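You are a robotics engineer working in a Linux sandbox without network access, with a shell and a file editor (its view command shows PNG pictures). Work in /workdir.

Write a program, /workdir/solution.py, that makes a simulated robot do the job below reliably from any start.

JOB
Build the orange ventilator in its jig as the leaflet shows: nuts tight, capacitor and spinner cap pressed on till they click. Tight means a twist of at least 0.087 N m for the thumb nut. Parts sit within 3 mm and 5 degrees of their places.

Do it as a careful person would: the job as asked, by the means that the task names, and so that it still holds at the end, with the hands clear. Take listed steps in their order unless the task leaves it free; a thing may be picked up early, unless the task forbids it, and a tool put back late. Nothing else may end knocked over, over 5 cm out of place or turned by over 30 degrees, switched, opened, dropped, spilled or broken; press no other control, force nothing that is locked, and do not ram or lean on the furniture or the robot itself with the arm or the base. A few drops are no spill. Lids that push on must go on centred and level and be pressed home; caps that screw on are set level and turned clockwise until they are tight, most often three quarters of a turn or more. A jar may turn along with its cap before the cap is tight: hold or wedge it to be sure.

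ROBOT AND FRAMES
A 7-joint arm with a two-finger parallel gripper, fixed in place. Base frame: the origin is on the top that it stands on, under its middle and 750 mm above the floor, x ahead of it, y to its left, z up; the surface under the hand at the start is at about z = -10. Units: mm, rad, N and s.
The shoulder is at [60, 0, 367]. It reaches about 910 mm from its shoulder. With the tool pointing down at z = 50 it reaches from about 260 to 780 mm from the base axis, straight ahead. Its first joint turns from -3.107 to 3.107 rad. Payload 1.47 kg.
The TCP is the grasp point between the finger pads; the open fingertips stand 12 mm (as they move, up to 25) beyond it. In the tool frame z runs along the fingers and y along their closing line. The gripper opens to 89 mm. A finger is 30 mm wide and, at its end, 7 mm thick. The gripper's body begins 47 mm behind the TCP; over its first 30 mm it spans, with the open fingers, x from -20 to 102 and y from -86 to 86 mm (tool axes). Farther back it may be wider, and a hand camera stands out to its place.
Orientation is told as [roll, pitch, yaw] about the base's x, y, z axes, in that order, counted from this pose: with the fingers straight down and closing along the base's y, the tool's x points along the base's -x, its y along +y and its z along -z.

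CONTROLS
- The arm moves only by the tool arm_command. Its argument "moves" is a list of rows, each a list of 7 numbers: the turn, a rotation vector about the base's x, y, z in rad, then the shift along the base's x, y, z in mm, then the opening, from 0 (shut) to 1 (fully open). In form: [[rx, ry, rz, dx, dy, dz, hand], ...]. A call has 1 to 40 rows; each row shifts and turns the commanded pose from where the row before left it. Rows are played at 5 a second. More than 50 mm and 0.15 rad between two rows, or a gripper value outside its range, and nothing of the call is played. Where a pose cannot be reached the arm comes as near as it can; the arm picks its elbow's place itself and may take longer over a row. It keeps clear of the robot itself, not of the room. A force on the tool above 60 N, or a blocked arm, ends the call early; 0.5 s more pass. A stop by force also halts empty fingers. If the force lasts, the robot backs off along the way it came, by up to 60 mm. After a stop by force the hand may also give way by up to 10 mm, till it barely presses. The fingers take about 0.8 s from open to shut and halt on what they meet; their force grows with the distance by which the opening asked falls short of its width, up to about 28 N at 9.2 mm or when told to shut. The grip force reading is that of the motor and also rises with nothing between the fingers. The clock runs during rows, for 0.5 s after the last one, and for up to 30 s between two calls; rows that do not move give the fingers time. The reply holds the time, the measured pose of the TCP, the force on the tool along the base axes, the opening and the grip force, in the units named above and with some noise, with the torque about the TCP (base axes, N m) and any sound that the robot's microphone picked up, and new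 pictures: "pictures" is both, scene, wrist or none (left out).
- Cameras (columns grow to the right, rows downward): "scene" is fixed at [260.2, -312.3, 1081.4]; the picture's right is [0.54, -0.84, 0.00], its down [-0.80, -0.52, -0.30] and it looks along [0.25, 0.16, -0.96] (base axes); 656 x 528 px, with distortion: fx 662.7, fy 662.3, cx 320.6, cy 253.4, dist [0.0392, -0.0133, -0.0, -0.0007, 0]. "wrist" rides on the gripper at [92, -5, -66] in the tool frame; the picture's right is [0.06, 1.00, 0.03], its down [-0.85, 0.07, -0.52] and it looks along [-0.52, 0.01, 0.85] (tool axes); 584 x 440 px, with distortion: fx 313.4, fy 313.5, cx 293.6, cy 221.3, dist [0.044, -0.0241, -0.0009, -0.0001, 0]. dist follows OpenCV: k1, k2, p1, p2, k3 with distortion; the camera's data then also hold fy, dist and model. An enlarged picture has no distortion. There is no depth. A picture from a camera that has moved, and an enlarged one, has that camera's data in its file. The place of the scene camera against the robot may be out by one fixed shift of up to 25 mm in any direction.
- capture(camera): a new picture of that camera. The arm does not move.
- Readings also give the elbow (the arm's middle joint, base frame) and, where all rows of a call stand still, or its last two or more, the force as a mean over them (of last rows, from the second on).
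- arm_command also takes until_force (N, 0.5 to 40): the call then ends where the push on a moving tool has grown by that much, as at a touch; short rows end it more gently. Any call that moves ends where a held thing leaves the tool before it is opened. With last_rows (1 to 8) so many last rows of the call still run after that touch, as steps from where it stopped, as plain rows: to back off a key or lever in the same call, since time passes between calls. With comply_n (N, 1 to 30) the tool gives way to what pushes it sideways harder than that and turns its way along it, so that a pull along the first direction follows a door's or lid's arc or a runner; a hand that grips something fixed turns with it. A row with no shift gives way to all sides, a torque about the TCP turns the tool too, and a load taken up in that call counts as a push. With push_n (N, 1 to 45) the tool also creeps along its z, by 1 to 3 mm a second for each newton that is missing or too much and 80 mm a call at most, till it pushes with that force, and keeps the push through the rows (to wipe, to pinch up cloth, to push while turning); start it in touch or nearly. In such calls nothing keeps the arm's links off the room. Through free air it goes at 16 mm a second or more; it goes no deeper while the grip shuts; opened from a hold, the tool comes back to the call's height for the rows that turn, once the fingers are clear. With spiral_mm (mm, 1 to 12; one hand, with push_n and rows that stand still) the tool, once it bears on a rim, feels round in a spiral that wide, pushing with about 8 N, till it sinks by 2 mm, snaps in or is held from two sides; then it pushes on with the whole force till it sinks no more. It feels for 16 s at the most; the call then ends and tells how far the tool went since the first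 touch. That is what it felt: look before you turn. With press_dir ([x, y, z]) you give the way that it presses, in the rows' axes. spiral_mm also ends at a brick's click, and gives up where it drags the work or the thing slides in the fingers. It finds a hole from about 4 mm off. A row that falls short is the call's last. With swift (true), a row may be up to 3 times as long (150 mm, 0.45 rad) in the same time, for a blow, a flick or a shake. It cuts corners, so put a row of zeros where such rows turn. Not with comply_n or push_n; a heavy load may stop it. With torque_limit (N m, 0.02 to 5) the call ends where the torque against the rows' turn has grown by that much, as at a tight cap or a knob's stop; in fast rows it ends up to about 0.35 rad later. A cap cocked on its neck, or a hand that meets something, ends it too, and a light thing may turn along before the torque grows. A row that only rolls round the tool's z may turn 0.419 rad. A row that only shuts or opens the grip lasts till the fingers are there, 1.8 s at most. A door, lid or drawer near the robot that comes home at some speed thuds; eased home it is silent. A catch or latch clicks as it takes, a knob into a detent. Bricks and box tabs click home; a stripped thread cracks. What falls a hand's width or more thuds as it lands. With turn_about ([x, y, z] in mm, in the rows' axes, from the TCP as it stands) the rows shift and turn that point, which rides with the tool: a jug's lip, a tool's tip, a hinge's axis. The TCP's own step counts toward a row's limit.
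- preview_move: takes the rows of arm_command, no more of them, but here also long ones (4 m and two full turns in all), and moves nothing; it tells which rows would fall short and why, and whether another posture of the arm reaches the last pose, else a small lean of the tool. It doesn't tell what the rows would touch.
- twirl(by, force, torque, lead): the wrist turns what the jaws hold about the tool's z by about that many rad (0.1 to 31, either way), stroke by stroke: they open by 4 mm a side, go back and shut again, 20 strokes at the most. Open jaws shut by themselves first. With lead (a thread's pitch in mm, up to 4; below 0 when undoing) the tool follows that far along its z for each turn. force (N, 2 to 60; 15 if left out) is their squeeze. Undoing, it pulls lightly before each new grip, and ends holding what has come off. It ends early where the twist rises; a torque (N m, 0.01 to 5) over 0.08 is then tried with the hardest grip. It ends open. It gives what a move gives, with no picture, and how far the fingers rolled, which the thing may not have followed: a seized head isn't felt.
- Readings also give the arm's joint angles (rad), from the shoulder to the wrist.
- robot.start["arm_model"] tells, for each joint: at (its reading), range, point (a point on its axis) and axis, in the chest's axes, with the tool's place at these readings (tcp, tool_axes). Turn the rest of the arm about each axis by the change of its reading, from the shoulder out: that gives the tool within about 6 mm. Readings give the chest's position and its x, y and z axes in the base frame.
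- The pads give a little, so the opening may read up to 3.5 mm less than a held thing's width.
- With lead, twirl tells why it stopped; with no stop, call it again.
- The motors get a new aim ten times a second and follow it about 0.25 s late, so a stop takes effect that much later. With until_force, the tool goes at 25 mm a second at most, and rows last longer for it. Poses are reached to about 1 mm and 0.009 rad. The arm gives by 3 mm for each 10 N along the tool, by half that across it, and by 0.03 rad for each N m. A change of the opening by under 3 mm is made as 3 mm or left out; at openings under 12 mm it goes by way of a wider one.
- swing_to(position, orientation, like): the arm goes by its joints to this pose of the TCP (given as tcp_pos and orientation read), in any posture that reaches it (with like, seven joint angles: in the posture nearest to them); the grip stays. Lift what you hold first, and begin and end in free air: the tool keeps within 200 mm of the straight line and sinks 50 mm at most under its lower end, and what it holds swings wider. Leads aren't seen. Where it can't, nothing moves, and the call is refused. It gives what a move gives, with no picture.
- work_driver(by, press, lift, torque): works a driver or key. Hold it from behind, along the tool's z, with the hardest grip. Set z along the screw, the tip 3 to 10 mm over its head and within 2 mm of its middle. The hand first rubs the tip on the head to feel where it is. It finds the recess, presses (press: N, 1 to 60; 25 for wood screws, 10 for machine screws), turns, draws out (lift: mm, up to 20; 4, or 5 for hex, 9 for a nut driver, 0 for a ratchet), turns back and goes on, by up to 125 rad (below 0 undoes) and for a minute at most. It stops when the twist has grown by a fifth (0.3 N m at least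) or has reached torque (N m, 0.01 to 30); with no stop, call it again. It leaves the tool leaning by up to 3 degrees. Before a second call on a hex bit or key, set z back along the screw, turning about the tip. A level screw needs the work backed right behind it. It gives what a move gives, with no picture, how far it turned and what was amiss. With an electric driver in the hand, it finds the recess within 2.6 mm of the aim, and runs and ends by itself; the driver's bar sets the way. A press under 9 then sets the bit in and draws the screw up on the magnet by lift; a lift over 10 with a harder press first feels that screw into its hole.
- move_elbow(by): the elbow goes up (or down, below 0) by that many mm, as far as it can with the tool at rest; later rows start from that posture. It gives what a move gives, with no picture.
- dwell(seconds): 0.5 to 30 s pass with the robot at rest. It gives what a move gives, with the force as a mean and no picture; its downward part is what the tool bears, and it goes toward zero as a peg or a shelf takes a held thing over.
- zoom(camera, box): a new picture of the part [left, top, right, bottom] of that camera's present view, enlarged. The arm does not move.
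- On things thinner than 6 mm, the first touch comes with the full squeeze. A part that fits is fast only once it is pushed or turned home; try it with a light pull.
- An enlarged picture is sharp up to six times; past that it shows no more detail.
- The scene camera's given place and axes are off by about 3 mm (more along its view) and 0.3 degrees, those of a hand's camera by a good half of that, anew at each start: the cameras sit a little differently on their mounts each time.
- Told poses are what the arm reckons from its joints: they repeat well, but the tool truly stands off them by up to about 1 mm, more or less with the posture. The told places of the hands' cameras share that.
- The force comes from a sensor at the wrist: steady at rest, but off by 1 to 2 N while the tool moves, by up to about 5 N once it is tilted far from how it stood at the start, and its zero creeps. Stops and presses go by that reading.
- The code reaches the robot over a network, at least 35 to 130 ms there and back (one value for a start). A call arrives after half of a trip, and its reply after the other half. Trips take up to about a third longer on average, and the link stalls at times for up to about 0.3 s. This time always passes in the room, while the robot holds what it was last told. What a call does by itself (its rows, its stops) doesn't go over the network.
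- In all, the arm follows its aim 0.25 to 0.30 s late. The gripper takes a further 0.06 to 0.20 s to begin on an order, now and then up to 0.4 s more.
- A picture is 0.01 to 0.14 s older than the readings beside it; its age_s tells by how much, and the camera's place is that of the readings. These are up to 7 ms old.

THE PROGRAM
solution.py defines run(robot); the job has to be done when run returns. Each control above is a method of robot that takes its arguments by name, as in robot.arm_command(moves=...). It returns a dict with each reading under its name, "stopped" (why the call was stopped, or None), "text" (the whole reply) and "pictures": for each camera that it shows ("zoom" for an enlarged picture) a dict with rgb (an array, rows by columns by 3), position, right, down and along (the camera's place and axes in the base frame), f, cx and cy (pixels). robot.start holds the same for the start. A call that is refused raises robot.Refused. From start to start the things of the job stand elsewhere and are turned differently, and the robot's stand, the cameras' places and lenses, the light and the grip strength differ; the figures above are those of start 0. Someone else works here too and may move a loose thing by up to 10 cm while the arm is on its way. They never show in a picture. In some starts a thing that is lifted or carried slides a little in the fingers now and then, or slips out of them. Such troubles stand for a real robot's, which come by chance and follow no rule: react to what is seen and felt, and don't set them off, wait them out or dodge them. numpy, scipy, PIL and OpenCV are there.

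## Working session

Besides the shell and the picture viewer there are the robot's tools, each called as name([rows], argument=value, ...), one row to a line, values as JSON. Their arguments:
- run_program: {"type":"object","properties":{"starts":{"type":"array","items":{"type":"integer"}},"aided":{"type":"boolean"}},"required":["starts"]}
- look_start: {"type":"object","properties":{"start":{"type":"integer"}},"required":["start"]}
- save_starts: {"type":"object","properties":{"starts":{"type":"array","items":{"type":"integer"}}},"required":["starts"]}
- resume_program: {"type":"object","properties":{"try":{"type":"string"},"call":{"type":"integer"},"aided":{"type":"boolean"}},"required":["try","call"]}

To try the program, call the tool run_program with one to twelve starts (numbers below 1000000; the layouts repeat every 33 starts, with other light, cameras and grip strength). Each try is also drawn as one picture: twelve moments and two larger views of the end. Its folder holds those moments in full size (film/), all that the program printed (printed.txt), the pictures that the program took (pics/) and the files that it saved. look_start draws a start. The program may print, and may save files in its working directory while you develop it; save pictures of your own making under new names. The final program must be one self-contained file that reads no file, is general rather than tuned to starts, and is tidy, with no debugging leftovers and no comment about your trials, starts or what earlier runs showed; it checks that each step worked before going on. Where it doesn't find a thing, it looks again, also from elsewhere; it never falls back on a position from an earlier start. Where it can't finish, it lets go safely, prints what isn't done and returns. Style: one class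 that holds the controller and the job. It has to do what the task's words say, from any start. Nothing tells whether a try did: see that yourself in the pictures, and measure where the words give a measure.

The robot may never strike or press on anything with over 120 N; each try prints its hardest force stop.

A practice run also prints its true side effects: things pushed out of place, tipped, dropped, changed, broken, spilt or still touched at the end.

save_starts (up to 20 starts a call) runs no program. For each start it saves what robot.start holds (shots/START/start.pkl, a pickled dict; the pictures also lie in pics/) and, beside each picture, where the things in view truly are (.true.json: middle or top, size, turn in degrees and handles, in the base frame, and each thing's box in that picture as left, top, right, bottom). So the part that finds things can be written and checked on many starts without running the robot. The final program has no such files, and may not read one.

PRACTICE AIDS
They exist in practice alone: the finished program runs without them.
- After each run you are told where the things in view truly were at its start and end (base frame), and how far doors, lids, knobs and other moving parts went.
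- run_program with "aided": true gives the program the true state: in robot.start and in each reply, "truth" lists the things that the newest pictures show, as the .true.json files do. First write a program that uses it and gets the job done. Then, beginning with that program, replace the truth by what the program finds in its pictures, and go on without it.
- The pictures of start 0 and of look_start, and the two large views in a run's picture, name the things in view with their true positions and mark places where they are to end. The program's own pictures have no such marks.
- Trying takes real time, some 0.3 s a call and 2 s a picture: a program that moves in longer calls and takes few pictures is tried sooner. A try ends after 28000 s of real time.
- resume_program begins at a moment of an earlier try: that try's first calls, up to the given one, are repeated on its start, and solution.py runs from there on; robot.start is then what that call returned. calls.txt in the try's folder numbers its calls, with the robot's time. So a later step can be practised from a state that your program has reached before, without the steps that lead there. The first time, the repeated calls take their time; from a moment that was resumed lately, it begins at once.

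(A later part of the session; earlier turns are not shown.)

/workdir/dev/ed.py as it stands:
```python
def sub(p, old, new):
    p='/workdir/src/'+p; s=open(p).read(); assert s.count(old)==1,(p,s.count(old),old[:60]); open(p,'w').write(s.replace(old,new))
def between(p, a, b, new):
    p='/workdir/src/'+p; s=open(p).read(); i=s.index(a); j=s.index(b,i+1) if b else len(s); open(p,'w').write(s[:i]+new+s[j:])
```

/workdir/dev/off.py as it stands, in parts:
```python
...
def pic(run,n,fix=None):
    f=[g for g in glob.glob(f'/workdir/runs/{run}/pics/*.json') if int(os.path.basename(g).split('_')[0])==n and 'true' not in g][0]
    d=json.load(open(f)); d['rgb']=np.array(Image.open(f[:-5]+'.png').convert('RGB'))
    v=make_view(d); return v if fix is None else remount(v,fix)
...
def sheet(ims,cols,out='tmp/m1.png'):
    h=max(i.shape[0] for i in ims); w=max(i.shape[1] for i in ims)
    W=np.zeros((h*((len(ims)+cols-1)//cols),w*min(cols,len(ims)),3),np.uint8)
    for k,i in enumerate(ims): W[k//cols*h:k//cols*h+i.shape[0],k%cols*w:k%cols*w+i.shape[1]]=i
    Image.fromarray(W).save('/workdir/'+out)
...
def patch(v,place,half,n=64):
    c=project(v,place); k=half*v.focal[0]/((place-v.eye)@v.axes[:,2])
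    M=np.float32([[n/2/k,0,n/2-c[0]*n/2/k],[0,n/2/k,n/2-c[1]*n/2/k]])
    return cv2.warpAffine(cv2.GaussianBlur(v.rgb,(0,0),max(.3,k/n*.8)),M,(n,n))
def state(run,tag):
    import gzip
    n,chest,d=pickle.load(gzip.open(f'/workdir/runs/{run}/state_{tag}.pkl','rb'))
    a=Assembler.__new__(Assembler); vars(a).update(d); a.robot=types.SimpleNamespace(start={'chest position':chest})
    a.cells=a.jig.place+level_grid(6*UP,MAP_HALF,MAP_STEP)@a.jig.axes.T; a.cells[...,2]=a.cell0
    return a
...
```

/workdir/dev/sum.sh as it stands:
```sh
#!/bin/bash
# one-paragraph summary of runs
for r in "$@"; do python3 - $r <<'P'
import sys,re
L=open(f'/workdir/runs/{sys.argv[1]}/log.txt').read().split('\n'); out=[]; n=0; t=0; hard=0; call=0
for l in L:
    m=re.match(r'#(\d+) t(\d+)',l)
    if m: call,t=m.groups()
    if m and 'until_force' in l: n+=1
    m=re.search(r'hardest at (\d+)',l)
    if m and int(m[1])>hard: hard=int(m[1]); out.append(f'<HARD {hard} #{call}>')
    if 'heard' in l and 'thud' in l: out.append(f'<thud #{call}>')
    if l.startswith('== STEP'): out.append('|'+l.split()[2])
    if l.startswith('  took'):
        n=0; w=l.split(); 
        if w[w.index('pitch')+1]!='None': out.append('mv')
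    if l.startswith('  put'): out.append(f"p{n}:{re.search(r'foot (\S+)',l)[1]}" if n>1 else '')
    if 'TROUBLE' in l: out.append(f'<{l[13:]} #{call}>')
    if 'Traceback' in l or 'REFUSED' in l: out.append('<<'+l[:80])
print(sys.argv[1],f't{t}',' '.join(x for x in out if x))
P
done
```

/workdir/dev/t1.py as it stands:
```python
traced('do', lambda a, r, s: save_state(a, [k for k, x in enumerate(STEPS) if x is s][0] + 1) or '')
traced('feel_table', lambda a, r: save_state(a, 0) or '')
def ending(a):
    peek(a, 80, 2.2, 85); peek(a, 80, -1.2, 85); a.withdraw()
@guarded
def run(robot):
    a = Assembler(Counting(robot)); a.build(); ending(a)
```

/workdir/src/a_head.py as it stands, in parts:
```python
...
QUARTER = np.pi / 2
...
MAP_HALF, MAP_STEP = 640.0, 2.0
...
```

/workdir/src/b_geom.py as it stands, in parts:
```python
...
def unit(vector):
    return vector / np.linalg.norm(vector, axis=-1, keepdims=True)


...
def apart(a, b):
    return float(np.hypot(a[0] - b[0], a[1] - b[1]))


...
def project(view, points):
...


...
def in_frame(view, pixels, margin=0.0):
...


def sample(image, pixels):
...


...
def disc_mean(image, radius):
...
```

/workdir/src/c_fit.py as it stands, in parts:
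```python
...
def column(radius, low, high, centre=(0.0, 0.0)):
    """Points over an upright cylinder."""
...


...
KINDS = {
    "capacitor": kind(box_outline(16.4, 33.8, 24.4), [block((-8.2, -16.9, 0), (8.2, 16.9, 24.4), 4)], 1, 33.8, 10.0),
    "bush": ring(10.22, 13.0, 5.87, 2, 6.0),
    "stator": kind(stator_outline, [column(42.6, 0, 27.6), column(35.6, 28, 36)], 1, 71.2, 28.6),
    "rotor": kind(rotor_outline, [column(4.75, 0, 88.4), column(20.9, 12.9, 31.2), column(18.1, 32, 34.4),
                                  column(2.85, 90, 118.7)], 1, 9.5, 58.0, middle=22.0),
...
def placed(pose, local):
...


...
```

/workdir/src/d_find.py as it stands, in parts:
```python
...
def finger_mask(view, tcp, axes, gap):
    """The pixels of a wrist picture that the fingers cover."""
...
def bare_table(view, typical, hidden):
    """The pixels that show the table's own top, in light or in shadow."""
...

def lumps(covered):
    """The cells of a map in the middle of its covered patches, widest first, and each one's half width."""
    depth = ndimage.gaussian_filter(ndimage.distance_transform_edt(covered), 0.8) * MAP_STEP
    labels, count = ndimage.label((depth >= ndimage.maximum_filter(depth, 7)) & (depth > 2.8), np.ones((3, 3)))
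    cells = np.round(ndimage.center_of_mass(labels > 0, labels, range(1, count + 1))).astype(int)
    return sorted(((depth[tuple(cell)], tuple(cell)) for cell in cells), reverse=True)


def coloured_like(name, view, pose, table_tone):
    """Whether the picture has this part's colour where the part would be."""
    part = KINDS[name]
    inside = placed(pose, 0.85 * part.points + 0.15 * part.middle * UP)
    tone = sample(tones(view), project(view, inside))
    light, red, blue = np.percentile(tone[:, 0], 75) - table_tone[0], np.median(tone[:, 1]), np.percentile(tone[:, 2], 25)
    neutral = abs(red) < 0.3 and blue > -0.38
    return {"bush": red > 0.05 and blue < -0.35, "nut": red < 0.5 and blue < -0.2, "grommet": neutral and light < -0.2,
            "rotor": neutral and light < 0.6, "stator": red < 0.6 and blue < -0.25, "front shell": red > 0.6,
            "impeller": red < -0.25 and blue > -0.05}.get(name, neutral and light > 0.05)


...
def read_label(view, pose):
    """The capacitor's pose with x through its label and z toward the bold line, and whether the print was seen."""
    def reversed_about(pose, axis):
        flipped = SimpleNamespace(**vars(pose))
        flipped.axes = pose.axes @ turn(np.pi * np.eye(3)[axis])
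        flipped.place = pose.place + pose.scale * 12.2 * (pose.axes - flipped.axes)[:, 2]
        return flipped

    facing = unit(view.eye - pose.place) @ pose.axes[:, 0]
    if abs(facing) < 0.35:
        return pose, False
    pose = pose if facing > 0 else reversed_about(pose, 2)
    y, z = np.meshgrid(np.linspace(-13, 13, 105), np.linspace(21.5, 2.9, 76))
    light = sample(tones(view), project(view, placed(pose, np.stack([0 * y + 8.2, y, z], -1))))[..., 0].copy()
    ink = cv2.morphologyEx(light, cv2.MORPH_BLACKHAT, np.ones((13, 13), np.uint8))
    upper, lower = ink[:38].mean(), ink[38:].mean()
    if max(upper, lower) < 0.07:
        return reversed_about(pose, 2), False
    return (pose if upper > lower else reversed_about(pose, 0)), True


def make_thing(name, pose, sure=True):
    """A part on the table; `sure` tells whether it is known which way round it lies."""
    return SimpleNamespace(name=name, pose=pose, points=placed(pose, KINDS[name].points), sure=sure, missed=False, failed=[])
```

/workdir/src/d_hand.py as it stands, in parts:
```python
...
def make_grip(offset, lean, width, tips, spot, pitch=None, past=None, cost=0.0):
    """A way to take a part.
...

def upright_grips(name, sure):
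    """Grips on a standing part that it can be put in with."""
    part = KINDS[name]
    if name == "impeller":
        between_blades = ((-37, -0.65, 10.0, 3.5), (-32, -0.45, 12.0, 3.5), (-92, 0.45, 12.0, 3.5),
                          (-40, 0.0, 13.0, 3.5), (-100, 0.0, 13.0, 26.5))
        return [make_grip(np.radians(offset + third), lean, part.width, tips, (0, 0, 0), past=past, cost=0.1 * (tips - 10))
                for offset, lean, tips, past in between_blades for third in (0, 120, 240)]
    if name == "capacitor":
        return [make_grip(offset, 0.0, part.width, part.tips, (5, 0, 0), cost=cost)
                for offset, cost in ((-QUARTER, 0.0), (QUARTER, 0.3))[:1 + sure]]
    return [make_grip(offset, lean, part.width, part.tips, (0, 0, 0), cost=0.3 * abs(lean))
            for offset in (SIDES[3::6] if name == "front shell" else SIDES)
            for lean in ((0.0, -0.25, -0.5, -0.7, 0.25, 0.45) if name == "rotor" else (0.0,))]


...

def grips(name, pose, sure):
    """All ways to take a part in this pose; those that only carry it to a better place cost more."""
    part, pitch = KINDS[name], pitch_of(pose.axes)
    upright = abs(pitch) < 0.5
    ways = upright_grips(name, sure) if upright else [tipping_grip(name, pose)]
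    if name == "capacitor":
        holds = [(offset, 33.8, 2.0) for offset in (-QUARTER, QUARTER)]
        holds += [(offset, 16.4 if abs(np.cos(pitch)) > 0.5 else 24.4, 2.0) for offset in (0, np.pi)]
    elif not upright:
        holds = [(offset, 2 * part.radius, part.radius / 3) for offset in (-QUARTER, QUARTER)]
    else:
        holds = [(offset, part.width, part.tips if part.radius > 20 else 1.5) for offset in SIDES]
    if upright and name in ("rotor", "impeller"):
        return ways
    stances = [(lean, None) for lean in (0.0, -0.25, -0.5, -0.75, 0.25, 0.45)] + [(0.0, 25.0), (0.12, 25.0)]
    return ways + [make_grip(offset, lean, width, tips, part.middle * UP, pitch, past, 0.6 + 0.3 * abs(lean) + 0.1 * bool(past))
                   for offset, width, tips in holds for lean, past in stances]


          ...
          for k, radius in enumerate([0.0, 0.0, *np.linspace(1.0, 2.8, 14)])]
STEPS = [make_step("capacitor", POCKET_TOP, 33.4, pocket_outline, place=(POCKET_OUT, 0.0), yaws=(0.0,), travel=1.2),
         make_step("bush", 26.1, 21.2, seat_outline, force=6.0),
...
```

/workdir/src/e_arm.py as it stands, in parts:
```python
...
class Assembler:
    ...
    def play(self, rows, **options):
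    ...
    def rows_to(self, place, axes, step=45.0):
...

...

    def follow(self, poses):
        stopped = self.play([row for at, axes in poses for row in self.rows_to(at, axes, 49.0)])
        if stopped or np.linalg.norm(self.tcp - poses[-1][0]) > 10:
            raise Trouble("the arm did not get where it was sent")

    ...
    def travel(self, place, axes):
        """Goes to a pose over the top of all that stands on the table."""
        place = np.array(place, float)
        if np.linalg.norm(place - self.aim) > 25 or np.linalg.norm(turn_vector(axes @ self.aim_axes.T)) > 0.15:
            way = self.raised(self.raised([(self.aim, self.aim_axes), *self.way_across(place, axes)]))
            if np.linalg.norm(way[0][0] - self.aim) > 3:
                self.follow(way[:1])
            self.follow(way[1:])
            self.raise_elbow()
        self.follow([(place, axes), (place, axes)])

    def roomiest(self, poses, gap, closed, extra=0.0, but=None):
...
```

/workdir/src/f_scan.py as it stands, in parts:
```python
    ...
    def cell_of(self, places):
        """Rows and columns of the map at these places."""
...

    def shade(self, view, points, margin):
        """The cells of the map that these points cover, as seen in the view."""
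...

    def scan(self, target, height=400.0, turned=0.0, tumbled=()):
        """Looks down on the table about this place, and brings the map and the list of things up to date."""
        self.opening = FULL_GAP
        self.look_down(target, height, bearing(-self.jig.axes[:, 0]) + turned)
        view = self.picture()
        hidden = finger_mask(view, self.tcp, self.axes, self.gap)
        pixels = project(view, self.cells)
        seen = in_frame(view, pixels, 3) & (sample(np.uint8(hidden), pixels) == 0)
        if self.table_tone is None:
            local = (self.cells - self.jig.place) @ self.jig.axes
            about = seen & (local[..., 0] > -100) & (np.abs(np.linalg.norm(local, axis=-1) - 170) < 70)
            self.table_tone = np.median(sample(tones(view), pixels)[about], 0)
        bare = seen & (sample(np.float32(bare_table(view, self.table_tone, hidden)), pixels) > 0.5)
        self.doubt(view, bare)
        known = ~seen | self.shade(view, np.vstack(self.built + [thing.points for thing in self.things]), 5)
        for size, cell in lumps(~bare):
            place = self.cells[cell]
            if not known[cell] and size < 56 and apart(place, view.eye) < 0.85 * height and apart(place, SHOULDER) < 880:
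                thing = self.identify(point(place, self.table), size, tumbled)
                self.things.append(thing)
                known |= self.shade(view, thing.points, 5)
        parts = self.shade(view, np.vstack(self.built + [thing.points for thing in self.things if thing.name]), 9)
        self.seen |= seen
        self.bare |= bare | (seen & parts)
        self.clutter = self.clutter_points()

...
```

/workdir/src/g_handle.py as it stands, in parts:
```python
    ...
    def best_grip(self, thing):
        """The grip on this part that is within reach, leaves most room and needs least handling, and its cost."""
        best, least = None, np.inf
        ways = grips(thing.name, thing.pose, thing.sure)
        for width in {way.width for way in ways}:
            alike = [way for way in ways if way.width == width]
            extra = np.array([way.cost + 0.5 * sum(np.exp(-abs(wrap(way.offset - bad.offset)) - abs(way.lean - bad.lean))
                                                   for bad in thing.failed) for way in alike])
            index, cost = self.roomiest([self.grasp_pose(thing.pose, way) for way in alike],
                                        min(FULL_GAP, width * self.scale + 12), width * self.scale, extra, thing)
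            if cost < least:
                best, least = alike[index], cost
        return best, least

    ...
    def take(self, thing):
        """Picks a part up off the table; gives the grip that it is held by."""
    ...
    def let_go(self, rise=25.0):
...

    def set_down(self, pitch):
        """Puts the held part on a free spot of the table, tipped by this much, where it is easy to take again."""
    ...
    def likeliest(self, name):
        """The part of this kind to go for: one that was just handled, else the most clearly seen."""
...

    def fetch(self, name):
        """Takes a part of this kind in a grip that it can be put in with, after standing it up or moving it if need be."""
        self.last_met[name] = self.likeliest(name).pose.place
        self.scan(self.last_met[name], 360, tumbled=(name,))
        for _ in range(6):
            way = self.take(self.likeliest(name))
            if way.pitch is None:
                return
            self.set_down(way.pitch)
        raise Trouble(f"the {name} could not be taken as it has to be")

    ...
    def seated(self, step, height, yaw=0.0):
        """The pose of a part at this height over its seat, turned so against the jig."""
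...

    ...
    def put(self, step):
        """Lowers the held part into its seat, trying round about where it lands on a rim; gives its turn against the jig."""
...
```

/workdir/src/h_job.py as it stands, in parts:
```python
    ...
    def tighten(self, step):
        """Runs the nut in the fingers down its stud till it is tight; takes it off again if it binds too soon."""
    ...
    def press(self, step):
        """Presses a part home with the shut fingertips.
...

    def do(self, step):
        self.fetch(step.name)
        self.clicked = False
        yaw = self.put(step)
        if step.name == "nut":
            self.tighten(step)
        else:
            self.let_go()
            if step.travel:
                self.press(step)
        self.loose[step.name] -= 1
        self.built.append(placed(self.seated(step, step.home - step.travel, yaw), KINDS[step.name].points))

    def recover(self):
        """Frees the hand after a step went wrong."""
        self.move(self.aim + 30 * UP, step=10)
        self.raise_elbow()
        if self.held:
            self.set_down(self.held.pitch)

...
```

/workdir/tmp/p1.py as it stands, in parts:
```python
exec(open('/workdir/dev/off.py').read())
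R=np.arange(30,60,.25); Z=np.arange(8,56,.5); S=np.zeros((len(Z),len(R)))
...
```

View /workdir/tmp/m1.png

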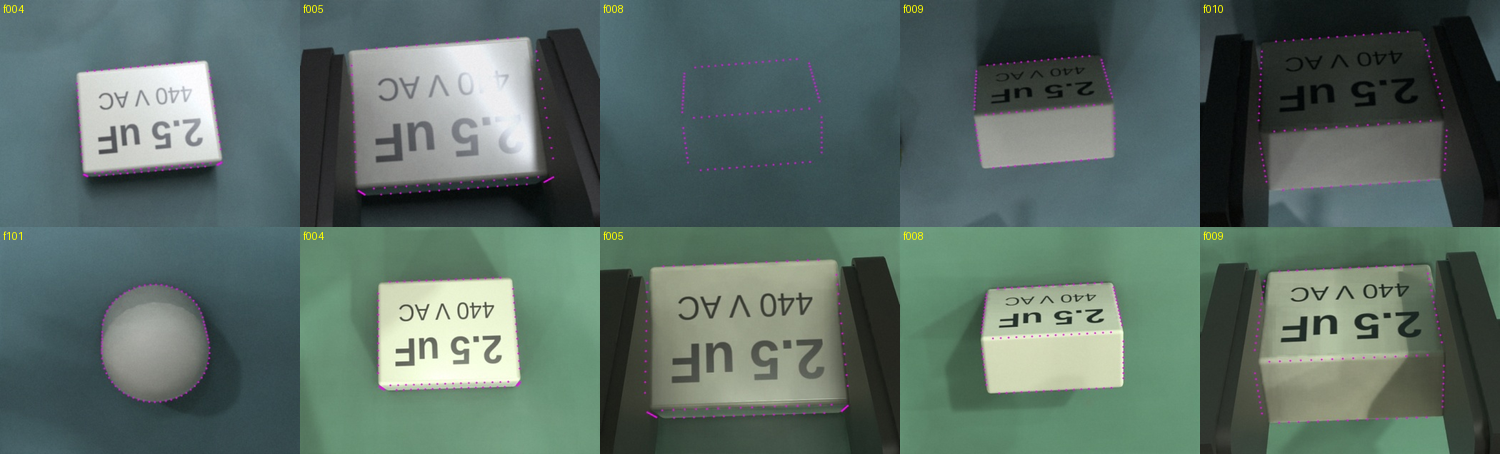

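```bash
cd /workdir && python3 - <<'E'
exec(open('/workdir/dev/off.py').read())
ims=[]
for run in ('033_start1','033_start3'):
    a=state(run,1); c=placed(a.jig,(58,0,46)); best={}
    fs=sorted(glob.glob(f'runs/{run}/pics/*.json'),key=lambda f:int(os.path.basename(f).split('_')[0]))
    for f in fs:
        if 'true' in f: continue
        n=int(os.path.basename(f).split('_')[0])
        if n<(175 if '1' in run[-1] else 140): continue
        v=pic(run,n)
        if not in_frame(v,project(v,c),15): continue
        d=v.eye-c; k=unit(d)@a.jig.axes[:,0]; sc=abs(k)*min(v.focal[0]/np.linalg.norm(d),3)
        if k<0 and n>330: continue
        if sc>best.get(k>0,(0,))[0]: best[k>0]=(sc,v,n)
    for k in (True,False): print(run,k,best[k][2]); ims.append(patch(best[k][1],c,30,300))
sheet(ims,4)
E
```

```text
033_start1 True 310
033_start1 False 204
033_start3 True 384
033_start3 False 184
```

View /workdir/tmp/m1.png

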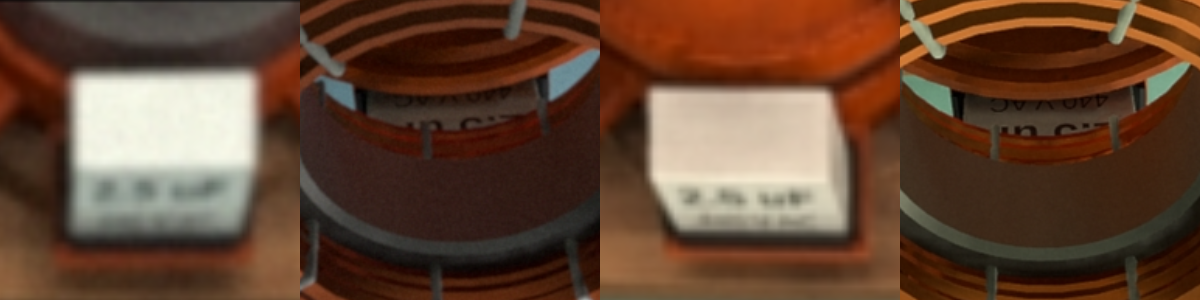

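```bash
cd /workdir && python3 - <<'E'
exec(open('/workdir/dev/ed.py').read())
sub('d_hand.py','''        return [make_grip(offset, 0.0, part.width, part.tips, (5, 0, 0), cost=cost)
                for offset, cost in ((-QUARTER, 0.0), (QUARTER, 0.3))[:1 + sure]]
''','''        return [make_grip(-face * QUARTER, 0.0, part.width, part.tips, (5 * face, 0, 0)) for face in (1, -1)]
''')
sub('d_hand.py','def upright_grips(name, sure):','def upright_grips(name):')
sub('d_hand.py','upright_grips(name, sure) if','upright_grips(name) if')
sub('d_hand.py','def grips(name, pose, sure):','def grips(name, pose):')
sub('g_handle.py','grips(thing.name, thing.pose, thing.sure)','grips(thing.name, thing.pose)')
sub('d_hand.py','yaws=(0.0,), travel','yaws=(0.0, np.pi), travel')
sub('d_find.py','''    """The capacitor's pose with x through its label and z toward the bold line, and whether the print was seen."""''','''    """The capacitor's pose with z toward the bold line of its print, and whether that was seen."""''')
sub('d_find.py','        return reversed_about(pose, 2), False\n','        return pose, False\n')
sub('d_find.py','which way round it lies','which end is its top')
sub('e_arm.py','''    def follow(self, poses):
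        stopped = self.play([row for at, axes in poses for row in self.rows_to(at, axes, 49.0)])
''','''    def follow(self, poses, step=49.0, **options):
        stopped = self.play([row for at, axes in poses for row in self.rows_to(at, axes, step)], **options)
''')
sub('e_arm.py','''        """Goes to a pose over the top of all that stands on the table."""''','''        """Goes to a pose over the top of all that stands on the table, and comes down to it gently."""''')
sub('e_arm.py','''        self.follow([(place, axes), (place, axes)])
''','''        self.follow([(place, axes), (place, axes)], 10.0, until_force=8.0)
''')
between('h_job.py','    def do(self, step):','    def recover(','''    def make_room(self):
        """Moves the cap if it lies where the impeller's blades would bar the way to it."""
        if apart(self.likeliest("cap").pose.place, self.jig.place) < KINDS["impeller"].radius * self.scale + 70:
            self.set_down(self.take(self.spot("cap")).pitch or 0.0)

    def do(self, step):
        part = KINDS[step.name]
        if step.name == "impeller":
            self.make_room()
        self.fetch(step.name)
        self.clicked = False
        yaw = self.put(step)
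        if step.name == "nut":
            self.tighten(step)
        else:
            self.let_go()
            if step.travel:
                self.press(step)
        self.loose[step.name] -= 1
        shape = column(part.radius, -step.home, part.height) if step.name == "impeller" else part.points
        self.built.append(placed(self.seated(step, step.home - step.travel, yaw), shape))

''')
sub('g_handle.py','''    def fetch(self, name):
        """Takes a part of this kind in a grip that it can be put in with, after standing it up or moving it if need be."""
        self.last_met[name] = self.likeliest(name).pose.place
        self.scan(self.last_met[name], 360, tumbled=(name,))
''','''    def spot(self, name):
        """Looks anew at the table round a part of this kind, and gives the one to go for."""
        self.last_met[name] = self.likeliest(name).pose.place
        self.scan(self.last_met[name], 360, tumbled=(name,))
        return self.likeliest(name)

    def fetch(self, name):
        """Takes a part of this kind in a grip that it can be put in with, after standing it up or moving it if need be."""
        self.spot(name)
''')
E
dev/build.sh dev/harness.py dev/t1.py; dev/lg.sh 033_start2 130 "STEP 8" "STEP 9" | tail -22 | head -17;  dev/lg.sh 033_start2 170 "STEP 13" "STEP 14" | sed -n '7,28p'
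```

```text
f53 take grommet m0.75 [-0.13 0.64 0. ] T [-0.4 0.1 0.3]
took grommet off -45 lean 0.12 tips 1.5 pitch -0.0 gap 14.4 held [-9.89 0.14 30.09]
f54 check_load grommet m0.83 [-0.11 -0.03 0.49] turn [ 0.1 0. -0. ] T [-0.4 -0.3 0.3]
f55 check_load grommet m0.83 [-0.11 -0.03 0.49] turn [ 0.1 0. -0. ] T [-0.4 -0.3 0.3]
#319 t471 c8 {uf2.5} p[402.7,283.9,24.0] e[0.4,0.5,5.7] F[-0.1,0.1,-0.3] gap14.4 st 8: F
f56 measure grommet m0.94 [ 1.1 -0.16 0. ] T [-0.8 0.8 0.2]
f57 take grommet m0.25 [ 0.12 -0.1 0. ] T [-1. 1.9 0.2]
took grommet off -75 lean 0.00 tips 1.5 pitch None gap 13.1 held [-0.19 0.43 26.56]
f58 check_load grommet m0.58 [-0.02 -0.03 0.15] T [0.8 1.7 0.3]
f59 check_load grommet m0.67 [ 0.02 0.05 -1.82] T [0.7 1.6 2.2]
f60 sight_seat m0.75 [0.59 0.28 0. ] 
#337 t492 c14 {uf3.5} p[547.7,-95.5,126.3] e[0.5,0.4,26.8] F[-0.3,-0.2,-0.1] gap13.1 st 5: F
#339 t494 c13 {uf3.5} p[547.9,-95.6,126.4] e[0.7,0.3,26.9] F[-0.5,0.0,-0.1] gap13.1 st 4: F
f61 check_load grommet m0.49 [-0.05 0.04 0.03] T [1.3 2.1 0.5]
f62 check_load grommet m0.61 [ 0.05 0.14 -2.03] turn [-0. -0.1 0. ] T [1.2 2. 2.4]
#342 t496 c13 {uf3.5} p[547.6,-97.2,126.4] e[0.4,-0.2,24.8] F[0.0,0.2,-0.1] gap13.1 st 4: F
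#344 t498 c13 {uf3.5} p[548.2,-95.4,126.4] e[0.4,-0.3,24.8] F[0.1,0.0,-0.5] gap13.1 st 5: F
== STEP 13 nut
f89 measure nut m0.72 [-0.93 -1.3 0. ] T [ 0.5 0.6 -0.1]
f90 take nut m0.58 [ 0.4 -0.29 0. ] T [ 0.1 1.9 -0. ]
took nut off -120 lean 0.00 tips 3.5 pitch None gap 17.3 held [ 0.15 0.2 29.06]
f91 check_load nut m0.59 [-0.01 -0.05 0.21] T [-0.5 1. -0.4]
f92 check_load nut m0.56 [-0.01 -0.06 0.25] T [-0.5 1. -0.5]
f93 sight_seat m0.82 [-0.02 0.09 0. ] 
#497 t1026 c8 {uf3.5} p[495.0,-41.1,122.4] e[0.2,-0.3,4.7] F[-0.5,0.0,0.3] gap17.3 st 7: F
put nut foot 97.9 (home 98.2) aside [ 0.21 -0.42]
#498 t1087 twirl0 {'by': 31,'force': 15,'lead': np.float64(0.7),'torque': 0.16} p[493.9,-40.6,120.7] e[-1.1,0.5,-1.7] F[-0.4,0.5,-0.3] gap25.9 q3=-0.8 fingers rolled: 19.
#499 t1157 twirl0 {'by': 31,'force': 15,'lead': np.float64(0.7),'torque': 0.16} p[494.8,-41.1,119.4] e[0.9,-0.5,-1.3] F[-0.7,0.6,0.0] gap25.9 q3=-0.8 fingers rolled: 18.8
#500 t1180 twirl0 {'by': 31,'force': 15,'lead': np.float64(0.7),'torque': 0.16} p[494.6,-42.2,119.2] e[-0.2,-1.1,-0.2] F[-0.2,0.3,-0.2] gap25.9 q3=-0.4 fingers rolled: 2.
== state 14 at call 501

== STEP 14 nut
```

run_program(starts=[5,6,7,9], aided=true)

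```text
start 5: the program ran to its end; ended at 1485 s after 563 calls; force stops 0; side effects: none; picture: runs/034_start5/film.png
truly, at the start (base frame, mm): bronze bush middle [624.0, -392.0, 1.0], turned -141.0 degrees; bronze bush middle [301.0, -256.0, 1.0], turned 38.0 degrees; wound stator middle [505.0, 47.0, 13.0], turned 131.0 degrees; motor rotor middle [222.0, 46.0, 53.0], turned 55.0 degrees; nylon spacer middle [395.0, -232.0, 1.0], turned 28.0 degrees; front shell middle [435.0, -45.0, 18.0], turned -56.0 degrees; black grommet middle [763.0, -315.0, 0.0], turned 17.0 degrees; black grommet middle [319.0, -200.0, 0.0], turned -137.0 degrees; black grommet middle [333.0, 4.0, 0.0], turned 53.0 degrees; black grommet middle [434.0, -273.0, 0.0], turned 57.0 degrees; fan impeller middle [668.0, -256.0, 5.0], turned -33.0 degrees; thumb nut middle [560.0, -351.0, 1.0], turned 169.0 degrees; thumb nut middle [473.0, -520.0, 1.0], turned -98.0 degrees; thumb nut middle [555.0, -320.0, 1.0], turned 29.0 degrees; thumb nut middle [279.0, 125.0, 1.0], turned 119.0 degrees; run capacitor middle [266.0, -86.0, 3.0], turned -59.0 degrees
truly, at the end (base frame, mm): wound stator middle [510.0, -135.0, 40.0], turned 170.0 degrees; front shell middle [511.0, -135.0, 67.0], turned -142.0 degrees; black grommet middle [562.0, -141.0, 81.0], turned -52.0 degrees; black grommet middle [459.0, -129.0, 81.0], turned 3.0 degrees; black grommet middle [505.0, -186.0, 81.0], turned 35.0 degrees; fan impeller middle [504.0, -137.0, 115.0], turned -110.0 degrees; thumb nut middle [562.0, -141.0, 92.0], turned -32.0 degrees; thumb nut middle [516.0, -83.0, 92.0], turned 96.0 degrees; thumb nut middle [459.0, -129.0, 92.0], turned -140.0 degrees; run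 capacitor middle [466.0, -170.0, 39.0], turned 128.0 degrees; spinner cap middle [511.0, -135.0, 136.0], turned 64.0 degrees; rear shell middle [502.0, -141.0, 52.0], turned -51.0 degrees; leaflet middle [711.0, 80.0, 125.0], turned -50.0 degrees; cooling fan middle [816.0, -376.0, 8.0], turned -27.0 degrees; ring choke middle [764.0, -446.0, 2.0], turned -27.0 degrees
The ventilator is built.

start 6: the program ran to its end; ended at 1576 s after 597 calls; force stops 0; side effects: none; picture: runs/034_start6/film.png
truly, at the start (base frame, mm): bronze bush middle [600.0, -344.0, 3.0], turned -135.0 degrees; bronze bush middle [449.0, 97.0, 3.0], turned 0.0 degrees; wound stator middle [266.0, -12.0, 14.0], turned 58.0 degrees; motor rotor middle [343.0, -63.0, 55.0], turned 10.0 degrees; nylon spacer middle [341.0, 122.0, 2.0], turned 57.0 degrees; front shell middle [494.0, -22.0, 19.0], turned -34.0 degrees; black grommet middle [568.0, -62.0, 1.0], turned -55.0 degrees; black grommet middle [447.0, -285.0, 1.0], turned 19.0 degrees; black grommet middle [628.0, -59.0, 1.0], turned 66.0 degrees; black grommet middle [420.0, -67.0, 1.0], turned -121.0 degrees; fan impeller middle [672.0, -220.0, 7.0], turned -28.0 degrees; thumb nut middle [608.0, -523.0, 2.0], turned -150.0 degrees; thumb nut middle [537.0, -421.0, 2.0], turned 92.0 degrees; thumb nut middle [427.0, -438.0, 2.0], turned 170.0 degrees; thumb nut middle [696.0, -405.0, 2.0], turned 45.0 degrees; run capacitor middle [354.0, -254.0, 5.0], turned -38.0 degrees
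truly, at the end (base frame, mm): front shell middle [516.0, -171.0, 69.0], turned -42.0 degrees; black grommet middle [518.0, -223.0, 84.0], turned -83.0 degrees; fan impeller middle [511.0, -168.0, 117.0], turned -163.0 degrees; thumb nut middle [518.0, -224.0, 94.0], turned -38.0 degrees; run capacitor middle [477.0, -214.0, 40.0], turned 138.0 degrees; spinner cap middle [516.0, -171.0, 139.0], turned 60.0 degrees; rear shell middle [509.0, -178.0, 54.0], turned -42.0 degrees; leaflet middle [713.0, 47.0, 136.0], turned -42.0 degrees; cooling fan middle [865.0, -363.0, 9.0], turned -62.0 degrees
Trying again: the stator slipped out of the fingers.
The ventilator is built.

start 7: the program ran to its end; ended at 1456 s after 608 calls; force stops 0; side effects: none; picture: runs/034_start7/film.png
truly, at the start (base frame, mm): bronze bush middle [559.0, -302.0, 4.0], turned -61.0 degrees; bronze bush middle [671.0, -438.0, 4.0], turned -146.0 degrees; wound stator middle [480.0, 111.0, 16.0], turned 174.0 degrees; motor rotor middle [290.0, 84.0, 60.0], turned -67.0 degrees; nylon spacer middle [466.0, -325.0, 3.0], turned -40.0 degrees; front shell middle [417.0, 241.0, 22.0], turned -55.0 degrees; black grommet middle [340.0, -41.0, 2.0], turned 130.0 degrees; black grommet middle [166.0, -51.0, 2.0], turned -158.0 degrees; black grommet middle [372.0, -59.0, 2.0], turned 3.0 degrees; black grommet middle [251.0, -207.0, 2.0], turned 140.0 degrees; fan impeller middle [664.0, -191.0, 8.0], turned -57.0 degrees; thumb nut middle [571.0, -476.0, 4.0], turned -50.0 degrees; thumb nut middle [305.0, -241.0, 4.0], turned 138.0 degrees; thumb nut middle [416.0, 26.0, 4.0], turned -120.0 degrees; thumb nut middle [233.0, -86.0, 4.0], turned -119.0 degrees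; run capacitor middle [394.0, -220.0, 6.0], turned 170.0 degrees
truly, at the end (base frame, mm): wound stator middle [495.0, -95.0, 46.0], turned -144.0 degrees; front shell middle [495.0, -95.0, 74.0], turned -138.0 degrees; black grommet middle [492.0, -151.0, 90.0], turned 109.0 degrees; black grommet middle [439.0, -93.0, 90.0], turned 89.0 degrees; fan impeller middle [492.0, -102.0, 126.0], turned -62.0 degrees; thumb nut middle [492.0, -151.0, 101.0], turned 50.0 degrees; run capacitor middle [450.0, -136.0, 44.0], turned 132.0 degrees; spinner cap middle [495.0, -95.0, 149.0], turned -60.0 degrees; rear shell middle [487.0, -102.0, 58.0], turned -48.0 degrees; leaflet middle [710.0, 99.0, 125.0], turned -48.0 degrees; cooling fan middle [839.0, -289.0, 9.0], turned 1.0 degrees
The ventilator is built.

start 9: the program ran to its end; ended at 800 s after 499 calls; force stops 0; side effects: none; picture: runs/034_start9/film.png
truly, at the start (base frame, mm): bronze bush middle [357.0, -142.0, -2.0], turned 43.0 degrees; bronze bush middle [414.0, -279.0, -2.0], turned 53.0 degrees; wound stator middle [415.0, -20.0, 10.0], turned 120.0 degrees; motor rotor middle [262.0, 37.0, 51.0], turned 71.0 degrees; nylon spacer middle [443.0, -333.0, -3.0], turned 61.0 degrees; front shell middle [480.0, 86.0, 15.0], turned -41.0 degrees; black grommet middle [391.0, -187.0, -4.0], turned -66.0 degrees; black grommet middle [575.0, -90.0, -4.0], turned 71.0 degrees; black grommet middle [351.0, -108.0, -4.0], turned -121.0 degrees; black grommet middle [412.0, -226.0, -4.0], turned -133.0 degrees; fan impeller middle [712.0, -279.0, 2.0], turned -37.0 degrees; thumb nut middle [284.0, -161.0, -2.0], turned 152.0 degrees; thumb nut middle [348.0, -347.0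, -2.0], turned 44.0 degrees; thumb nut middle [641.0, -433.0, -2.0], turned 67.0 degrees; thumb nut middle [507.0, -421.0, -2.0], turned -21.0 degrees; run capacitor middle [598.0, -29.0, 0.0], turned 73.0 degrees
truly, at the end (base frame, mm): wound stator middle [487.0, -119.0, 38.0], turned 129.0 degrees; motor rotor middle [486.0, -119.0, 74.0], turned 34.0 degrees; front shell middle [486.0, -119.0, 65.0], turned -142.0 degrees; black grommet middle [426.0, -162.0, -4.0], turned -109.0 degrees; black grommet middle [538.0, -125.0, 80.0], turned 92.0 degrees; black grommet middle [492.0, -66.0, 80.0], turned -171.0 degrees; black grommet middle [480.0, -171.0, 80.0], turned -119.0 degrees; fan impeller middle [712.0, -279.0, 2.0], turned -37.0 degrees; thumb nut middle [284.0, -161.0, -2.0], turned 152.0 degrees; thumb nut middle [348.0, -347.0, -2.0], turned 44.0 degrees; thumb nut middle [641.0, -433.0, -2.0], turned 67.0 degrees; thumb nut middle [507.0, -421.0, -2.0], turned -21.0 degrees; run capacitor middle [440.0, -155.0, 36.0], turned -52.0 degrees; spinner cap middle [317.0, -33.0, 3.0], turned -111.0 degrees; rear shell middle [478.0, -125.0, 50.0], turned -52.0 degrees; leaflet middle [716.0, 63.0, 123.0], turned -52.0 degrees
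Trying again: the bush slipped out of the fingers.
Trying again: the grommet slipped out of the fingers.
Stopped: no grommet was found. Not done: grommet, nut, nut, nut, nut, impeller, cap.
```

```bash
cd /workdir; dev/sum.sh 034_start{5,6,7,9}; grep -B3 "slipped" runs/034_start9/log.txt | cut -c1-150; grep -A400 "grommet slipped" runs/034_start9/log.txt | grep " id " | awk '{print $3,$5,$6,$7,$8,$9}' | sort | uniq | head -30 | tr '\n' ';'; cat >> dev/off.py <<'E'
def views_of(run,c,after=0,before=9999,count=6,half=40,n=260,kind=''):
    out=[]
    for f in glob.glob(f'/workdir/runs/{run}/pics/*{kind}.json'):
        k=int(os.path.basename(f).split('_')[0])
        if 'true' in f or not after<=k<=before: continue
        v=pic(run,k)
        if in_frame(v,project(v,np.array(c,float)),8): out.append((k,v))
    out.sort(key=lambda x:x[0]); ims=[]
    for k,v in out[:count]:
        im=patch(v,np.array(c,float),half,n); cv2.putText(im,str(k),(3,14),0,.5,(255,255,0),1); ims.append(im)
    return ims
E
python3 - <<'E'
exec(open('/workdir/dev/off.py').read())
N=max(int(os.path.basename(f).split('_')[0]) for f in glob.glob('runs/034_start9/pics/*.png')); print(N)
sheet(views_of('034_start9',(426,-162,-4),N-135,count=14,n=220),7)
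E
```

```text
034_start5 t1485 |0 mv mv p2:35.3 |1 p2:21.4 |2 p2:29.0 |3 p2:22.0 |4 p2:70.9 |5 p2:69.3 |6 p2:49.6 |7 p2:84.1 |8 mv p2:83.8 |9 p3:84.0 |10 <<#365 swing_to REFUSED it found no way there; nothing moved p3:84.0 |11 p2:97.6 |12 p2:97.3 |13 p2:98.1 |14 p2:97.9 |15 p3:113.3 |16 p2:133.9
034_start6 t1576 |0 mv p2:32.4 |1 p2:21.0 |2 mv <thud #153> <the stator slipped out of the fingers #153> |2 p2:28.5 |3 p2:22.5 |4 p2:68.8 |5 p2:69.1 |6 p3:50.2 |7 p2:83.5 |8 p2:83.5 |9 p2:83.7 |10 p2:83.8 |11 mv p2:97.6 |12 p2:98.0 |13 p2:98.0 |14 mv p2:97.8 |15 p2:112.0 |16 p2:135.2
034_start7 t1456 |0 mv mv p2:33.4 |1 p2:21.0 |2 p2:29.3 |3 p2:22.2 |4 p2:71.6 |5 mv p2:68.9 |6 p3:50.5 |7 mv p2:83.6 |8 p2:83.2 |9 <<#359 swing_to REFUSED it found no way there; nothing moved p3:83.1 |10 p2:83.4 |11 p2:96.4 |12 mv p2:96.8 |13 p2:96.8 |14 p2:96.8 |15 p2:111.1 |16 p2:134.1
034_start9 t800 |0 mv mv p2:31.7 |1 <thud #136> <the bush slipped out of the fingers #136> |1 p2:21.1 |2 p2:28.8 |3 p2:22.7 |4 p2:71.2 |5 p2:69.6 |6 p3:49.8 |7 p2:83.3 |8 mv p2:83.0 |9 p2:83.1 |10 <thud #371> <the grommet slipped out of the fingers #371> |10 <<#430 swing_to REFUSED it found no way there; nothing moved <<#479 swing_to REFUSED it found no way there; nothing moved <no grommet was found #481> <<#485 swing_to REFUSED it found no way there; nothing moved
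#135 t242 arm_c2  p[413.1, -279.8, 37.4] e[-0.3,0.2,0.4] r[4,2,4] F[-0.2, 0.0, -0.5] gap20.8 gf28.3 q3=-0.1 
  took bush off -135 lean 0.00 tips 6.0 pitch None gap 20.8 held [-0.06  0.18 30.47]
#136 t244 arm_c3  p[412.8, -279.6, 156.7] e[-0.3,0.2,0.5] r[4,2,2] F[0.0, 0.0, -0.2] gap0.0 gf22.7 q3=-0.1 heard: thud | stopped in row 3: the held th
  !! TROUBLE the bush slipped out of the fingers
--
  took grommet off 165 lean 0.00 tips 1.5 pitch None gap 14.0 held [-0.27 -0.02 27.26]
#370 t618 arm_c2  p[389.6, -187.8, 91.3] e[-0.4,-0.2,0.7] r[-2,1,2] F[-0.4, -0.1, -0.5] gap14.0 gf28.4 q3=0.2 
#371 t620 arm_c9  p[417.9, -141.5, 142.7] e[-14.5,-27.7,-33.2] r[4,2,-349] F[-0.2, 0.1, -0.4] gap0.0 gf22.8 q3=0.4 heard: thud | stopped in row 6: the
  !! TROUBLE the grommet slipped out of the fingers
10 [ 657.68 -511.58] -> None;10 [ 659.26 -510.34] -> None;10 [ 750.26 -500.06] -> None;10 [ 751.5 -501.64] -> None;11 [ 659.26 -510.34] -> None;13 [ 685.55 -446.59] -> None;13 [ 687.12 -445.35] -> None;13 [ 688.35 -446.93] -> None;13 [ 688.7 -444.12] -> None;13 [ 689.93 -445.7 ] ->;13 [ 708.5 -550.54] -> None;14 [ 710.07 -549.3 ] ->;23 [ -1.08 313.81] -> None;23 [ 91.84 386.54] -> None;23 [121.76 409.97] -> None 0.00;23 [154.83 435.85] -> None 0.00;23 [180.03 455.58] -> None 0.00;24 [ 52.46 355.73] -> None;25 [-32.58 289.16] -> None 0.00;25 [124.91 412.43] -> None 0.00;25 [295. 545.57] -> None 0.00;28 [370.7 114.64] -> None 0.00;29 [370.7 114.64] -> None 0.00;30 [369.47 116.21] -> None 0.00;38 [ 824.07 -373.71] -> None;39 [ 825.65 -372.48] -> None;8 [ 658.91 -513.15] -> None;8 [ 659.26 -510.34] -> None;9 [ 657.68 -511.58] -> None;546
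```

View /workdir/tmp/m1.png

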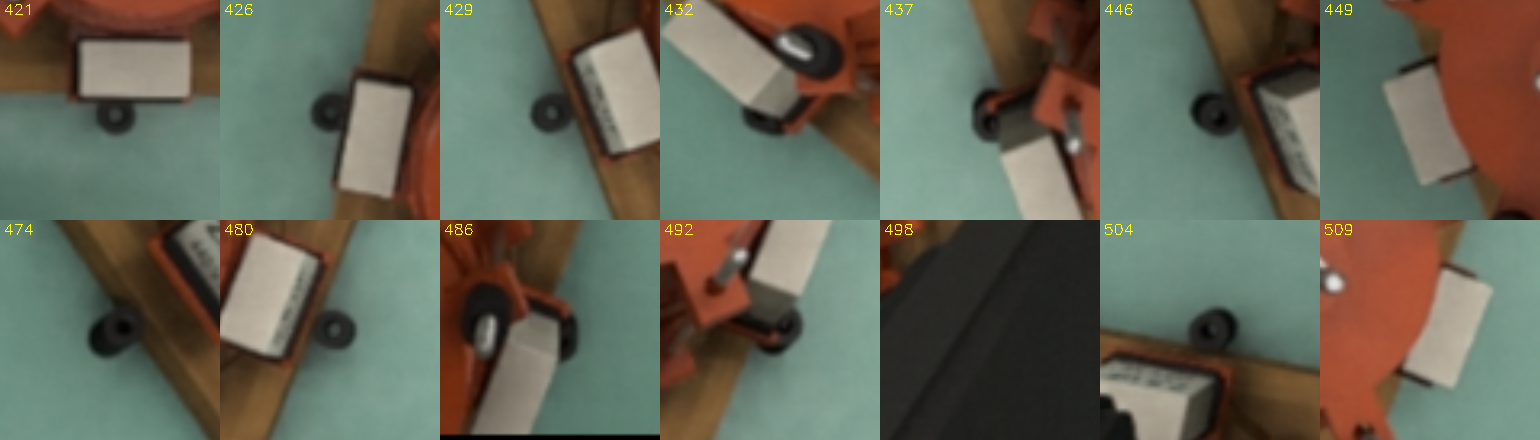

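```bash
cd /workdir && sed -i "s/if m and 'until_force' in l: n+=1/if m and 'until_force' in l and ': 8.0' not in l: n+=1/" dev/sum.sh && python3 - <<'E'
exec(open('/workdir/dev/ed.py').read())
between('d_find.py','def lumps(covered):','def coloured_like(','''def lumps(covered, least):
    """The cells of a map in the middle of its covered patches, widest first, and each one's half width."""
    depth = ndimage.gaussian_filter(ndimage.distance_transform_edt(covered), 0.8) * MAP_STEP
    labels, count = ndimage.label((depth >= ndimage.maximum_filter(depth, 7)) & (depth > least), np.ones((3, 3)))
    cells = np.round(ndimage.center_of_mass(labels > 0, labels, range(1, count + 1))).astype(int)
    return sorted(((depth[tuple(cell)], tuple(cell)) for cell in cells), reverse=True)


def bulges(covered, radius):
    """The lumps narrower than this radius that stick out of wider patches."""
    wide = disc_mean(disc_mean(covered, radius / MAP_STEP) > 0.999, radius / MAP_STEP) > 1e-3
    return lumps(covered & ~wide, 0.3 * radius)


''')
sub('f_scan.py','in lumps(~bare):','in lumps(~bare, 2.8) + bulges(~bare, 24) + bulges(~bare, 13):')
exec(open('/workdir/dev/off.py').read())
run='034_start9'; a=state(run,10); ims=[]
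for n in (421,426,429,446,474,480,504):
    view=pic(run,n,a.mount_fix); ax=view.axes@a.lens_axes.T; tcp=view.eye-ax@a.lens_place
    hidden=finger_mask(view,tcp,ax,89); pixels=project(view,a.cells)
    seen=in_frame(view,pixels,3)&(sample(np.uint8(hidden),pixels)==0)
    bare=seen&(sample(np.float32(bare_table(view,a.table_tone,hidden)),pixels)>.5)
    known=~seen|a.shade(view,np.vstack(a.built+[t.points for t in a.things]),5)
    for tag,L in (('L',lumps(~bare,2.8)),('B24',bulges(~bare,24)),('B13',bulges(~bare,13))):
        print(n,tag,[(round(s),a.cells[c][:2].astype(int).tolist(),'K'*int(known[c])) for s,c in L if (not known[c] and s<56 and apart(a.cells[c],view.eye)<340) or apart(a.cells[c],(426,-162))<10],end=' ')
    print()
E
```

```text
421 L [] 421 B24 [] 421 B13 [] 
426 L [] 426 B24 [] 426 B13 [] 
429 L [] 429 B24 [] 429 B13 [] 
446 L [] 446 B24 [] 446 B13 [] 
474 L [] 474 B24 [] 474 B13 [] 
480 L [] 480 B24 [] 480 B13 [] 
504 L [] 504 B24 [] 504 B13 [] 
```

```bash
cd /workdir && python3 - <<'E'
exec(open('/workdir/dev/off.py').read())
run='034_start9'; a=state(run,10); ims=[]
for n in (421,429,446,480):
    view=pic(run,n,a.mount_fix); ax=view.axes@a.lens_axes.T; tcp=view.eye-ax@a.lens_place
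    hidden=finger_mask(view,tcp,ax,89); pixels=project(view,a.cells)
    seen=in_frame(view,pixels,3)&(sample(np.uint8(hidden),pixels)==0)
    bare=seen&(sample(np.float32(bare_table(view,a.table_tone,hidden)),pixels)>.5)
    known=a.shade(view,np.vstack(a.built+[t.points for t in a.things]),5)
    wide=disc_mean(disc_mean(~bare,6.5)>.999,6.5)>1e-3
    r,c=a.cell_of(np.array([426,-162,0.])); im=np.uint8(np.dstack([~bare,wide,known])*200)[r-30:r+30,c-30:c+30]
    ims.append(cv2.resize(im,None,fx=4,fy=4,interpolation=0))
sheet(ims,4)
E
```

```text
(no output)
```

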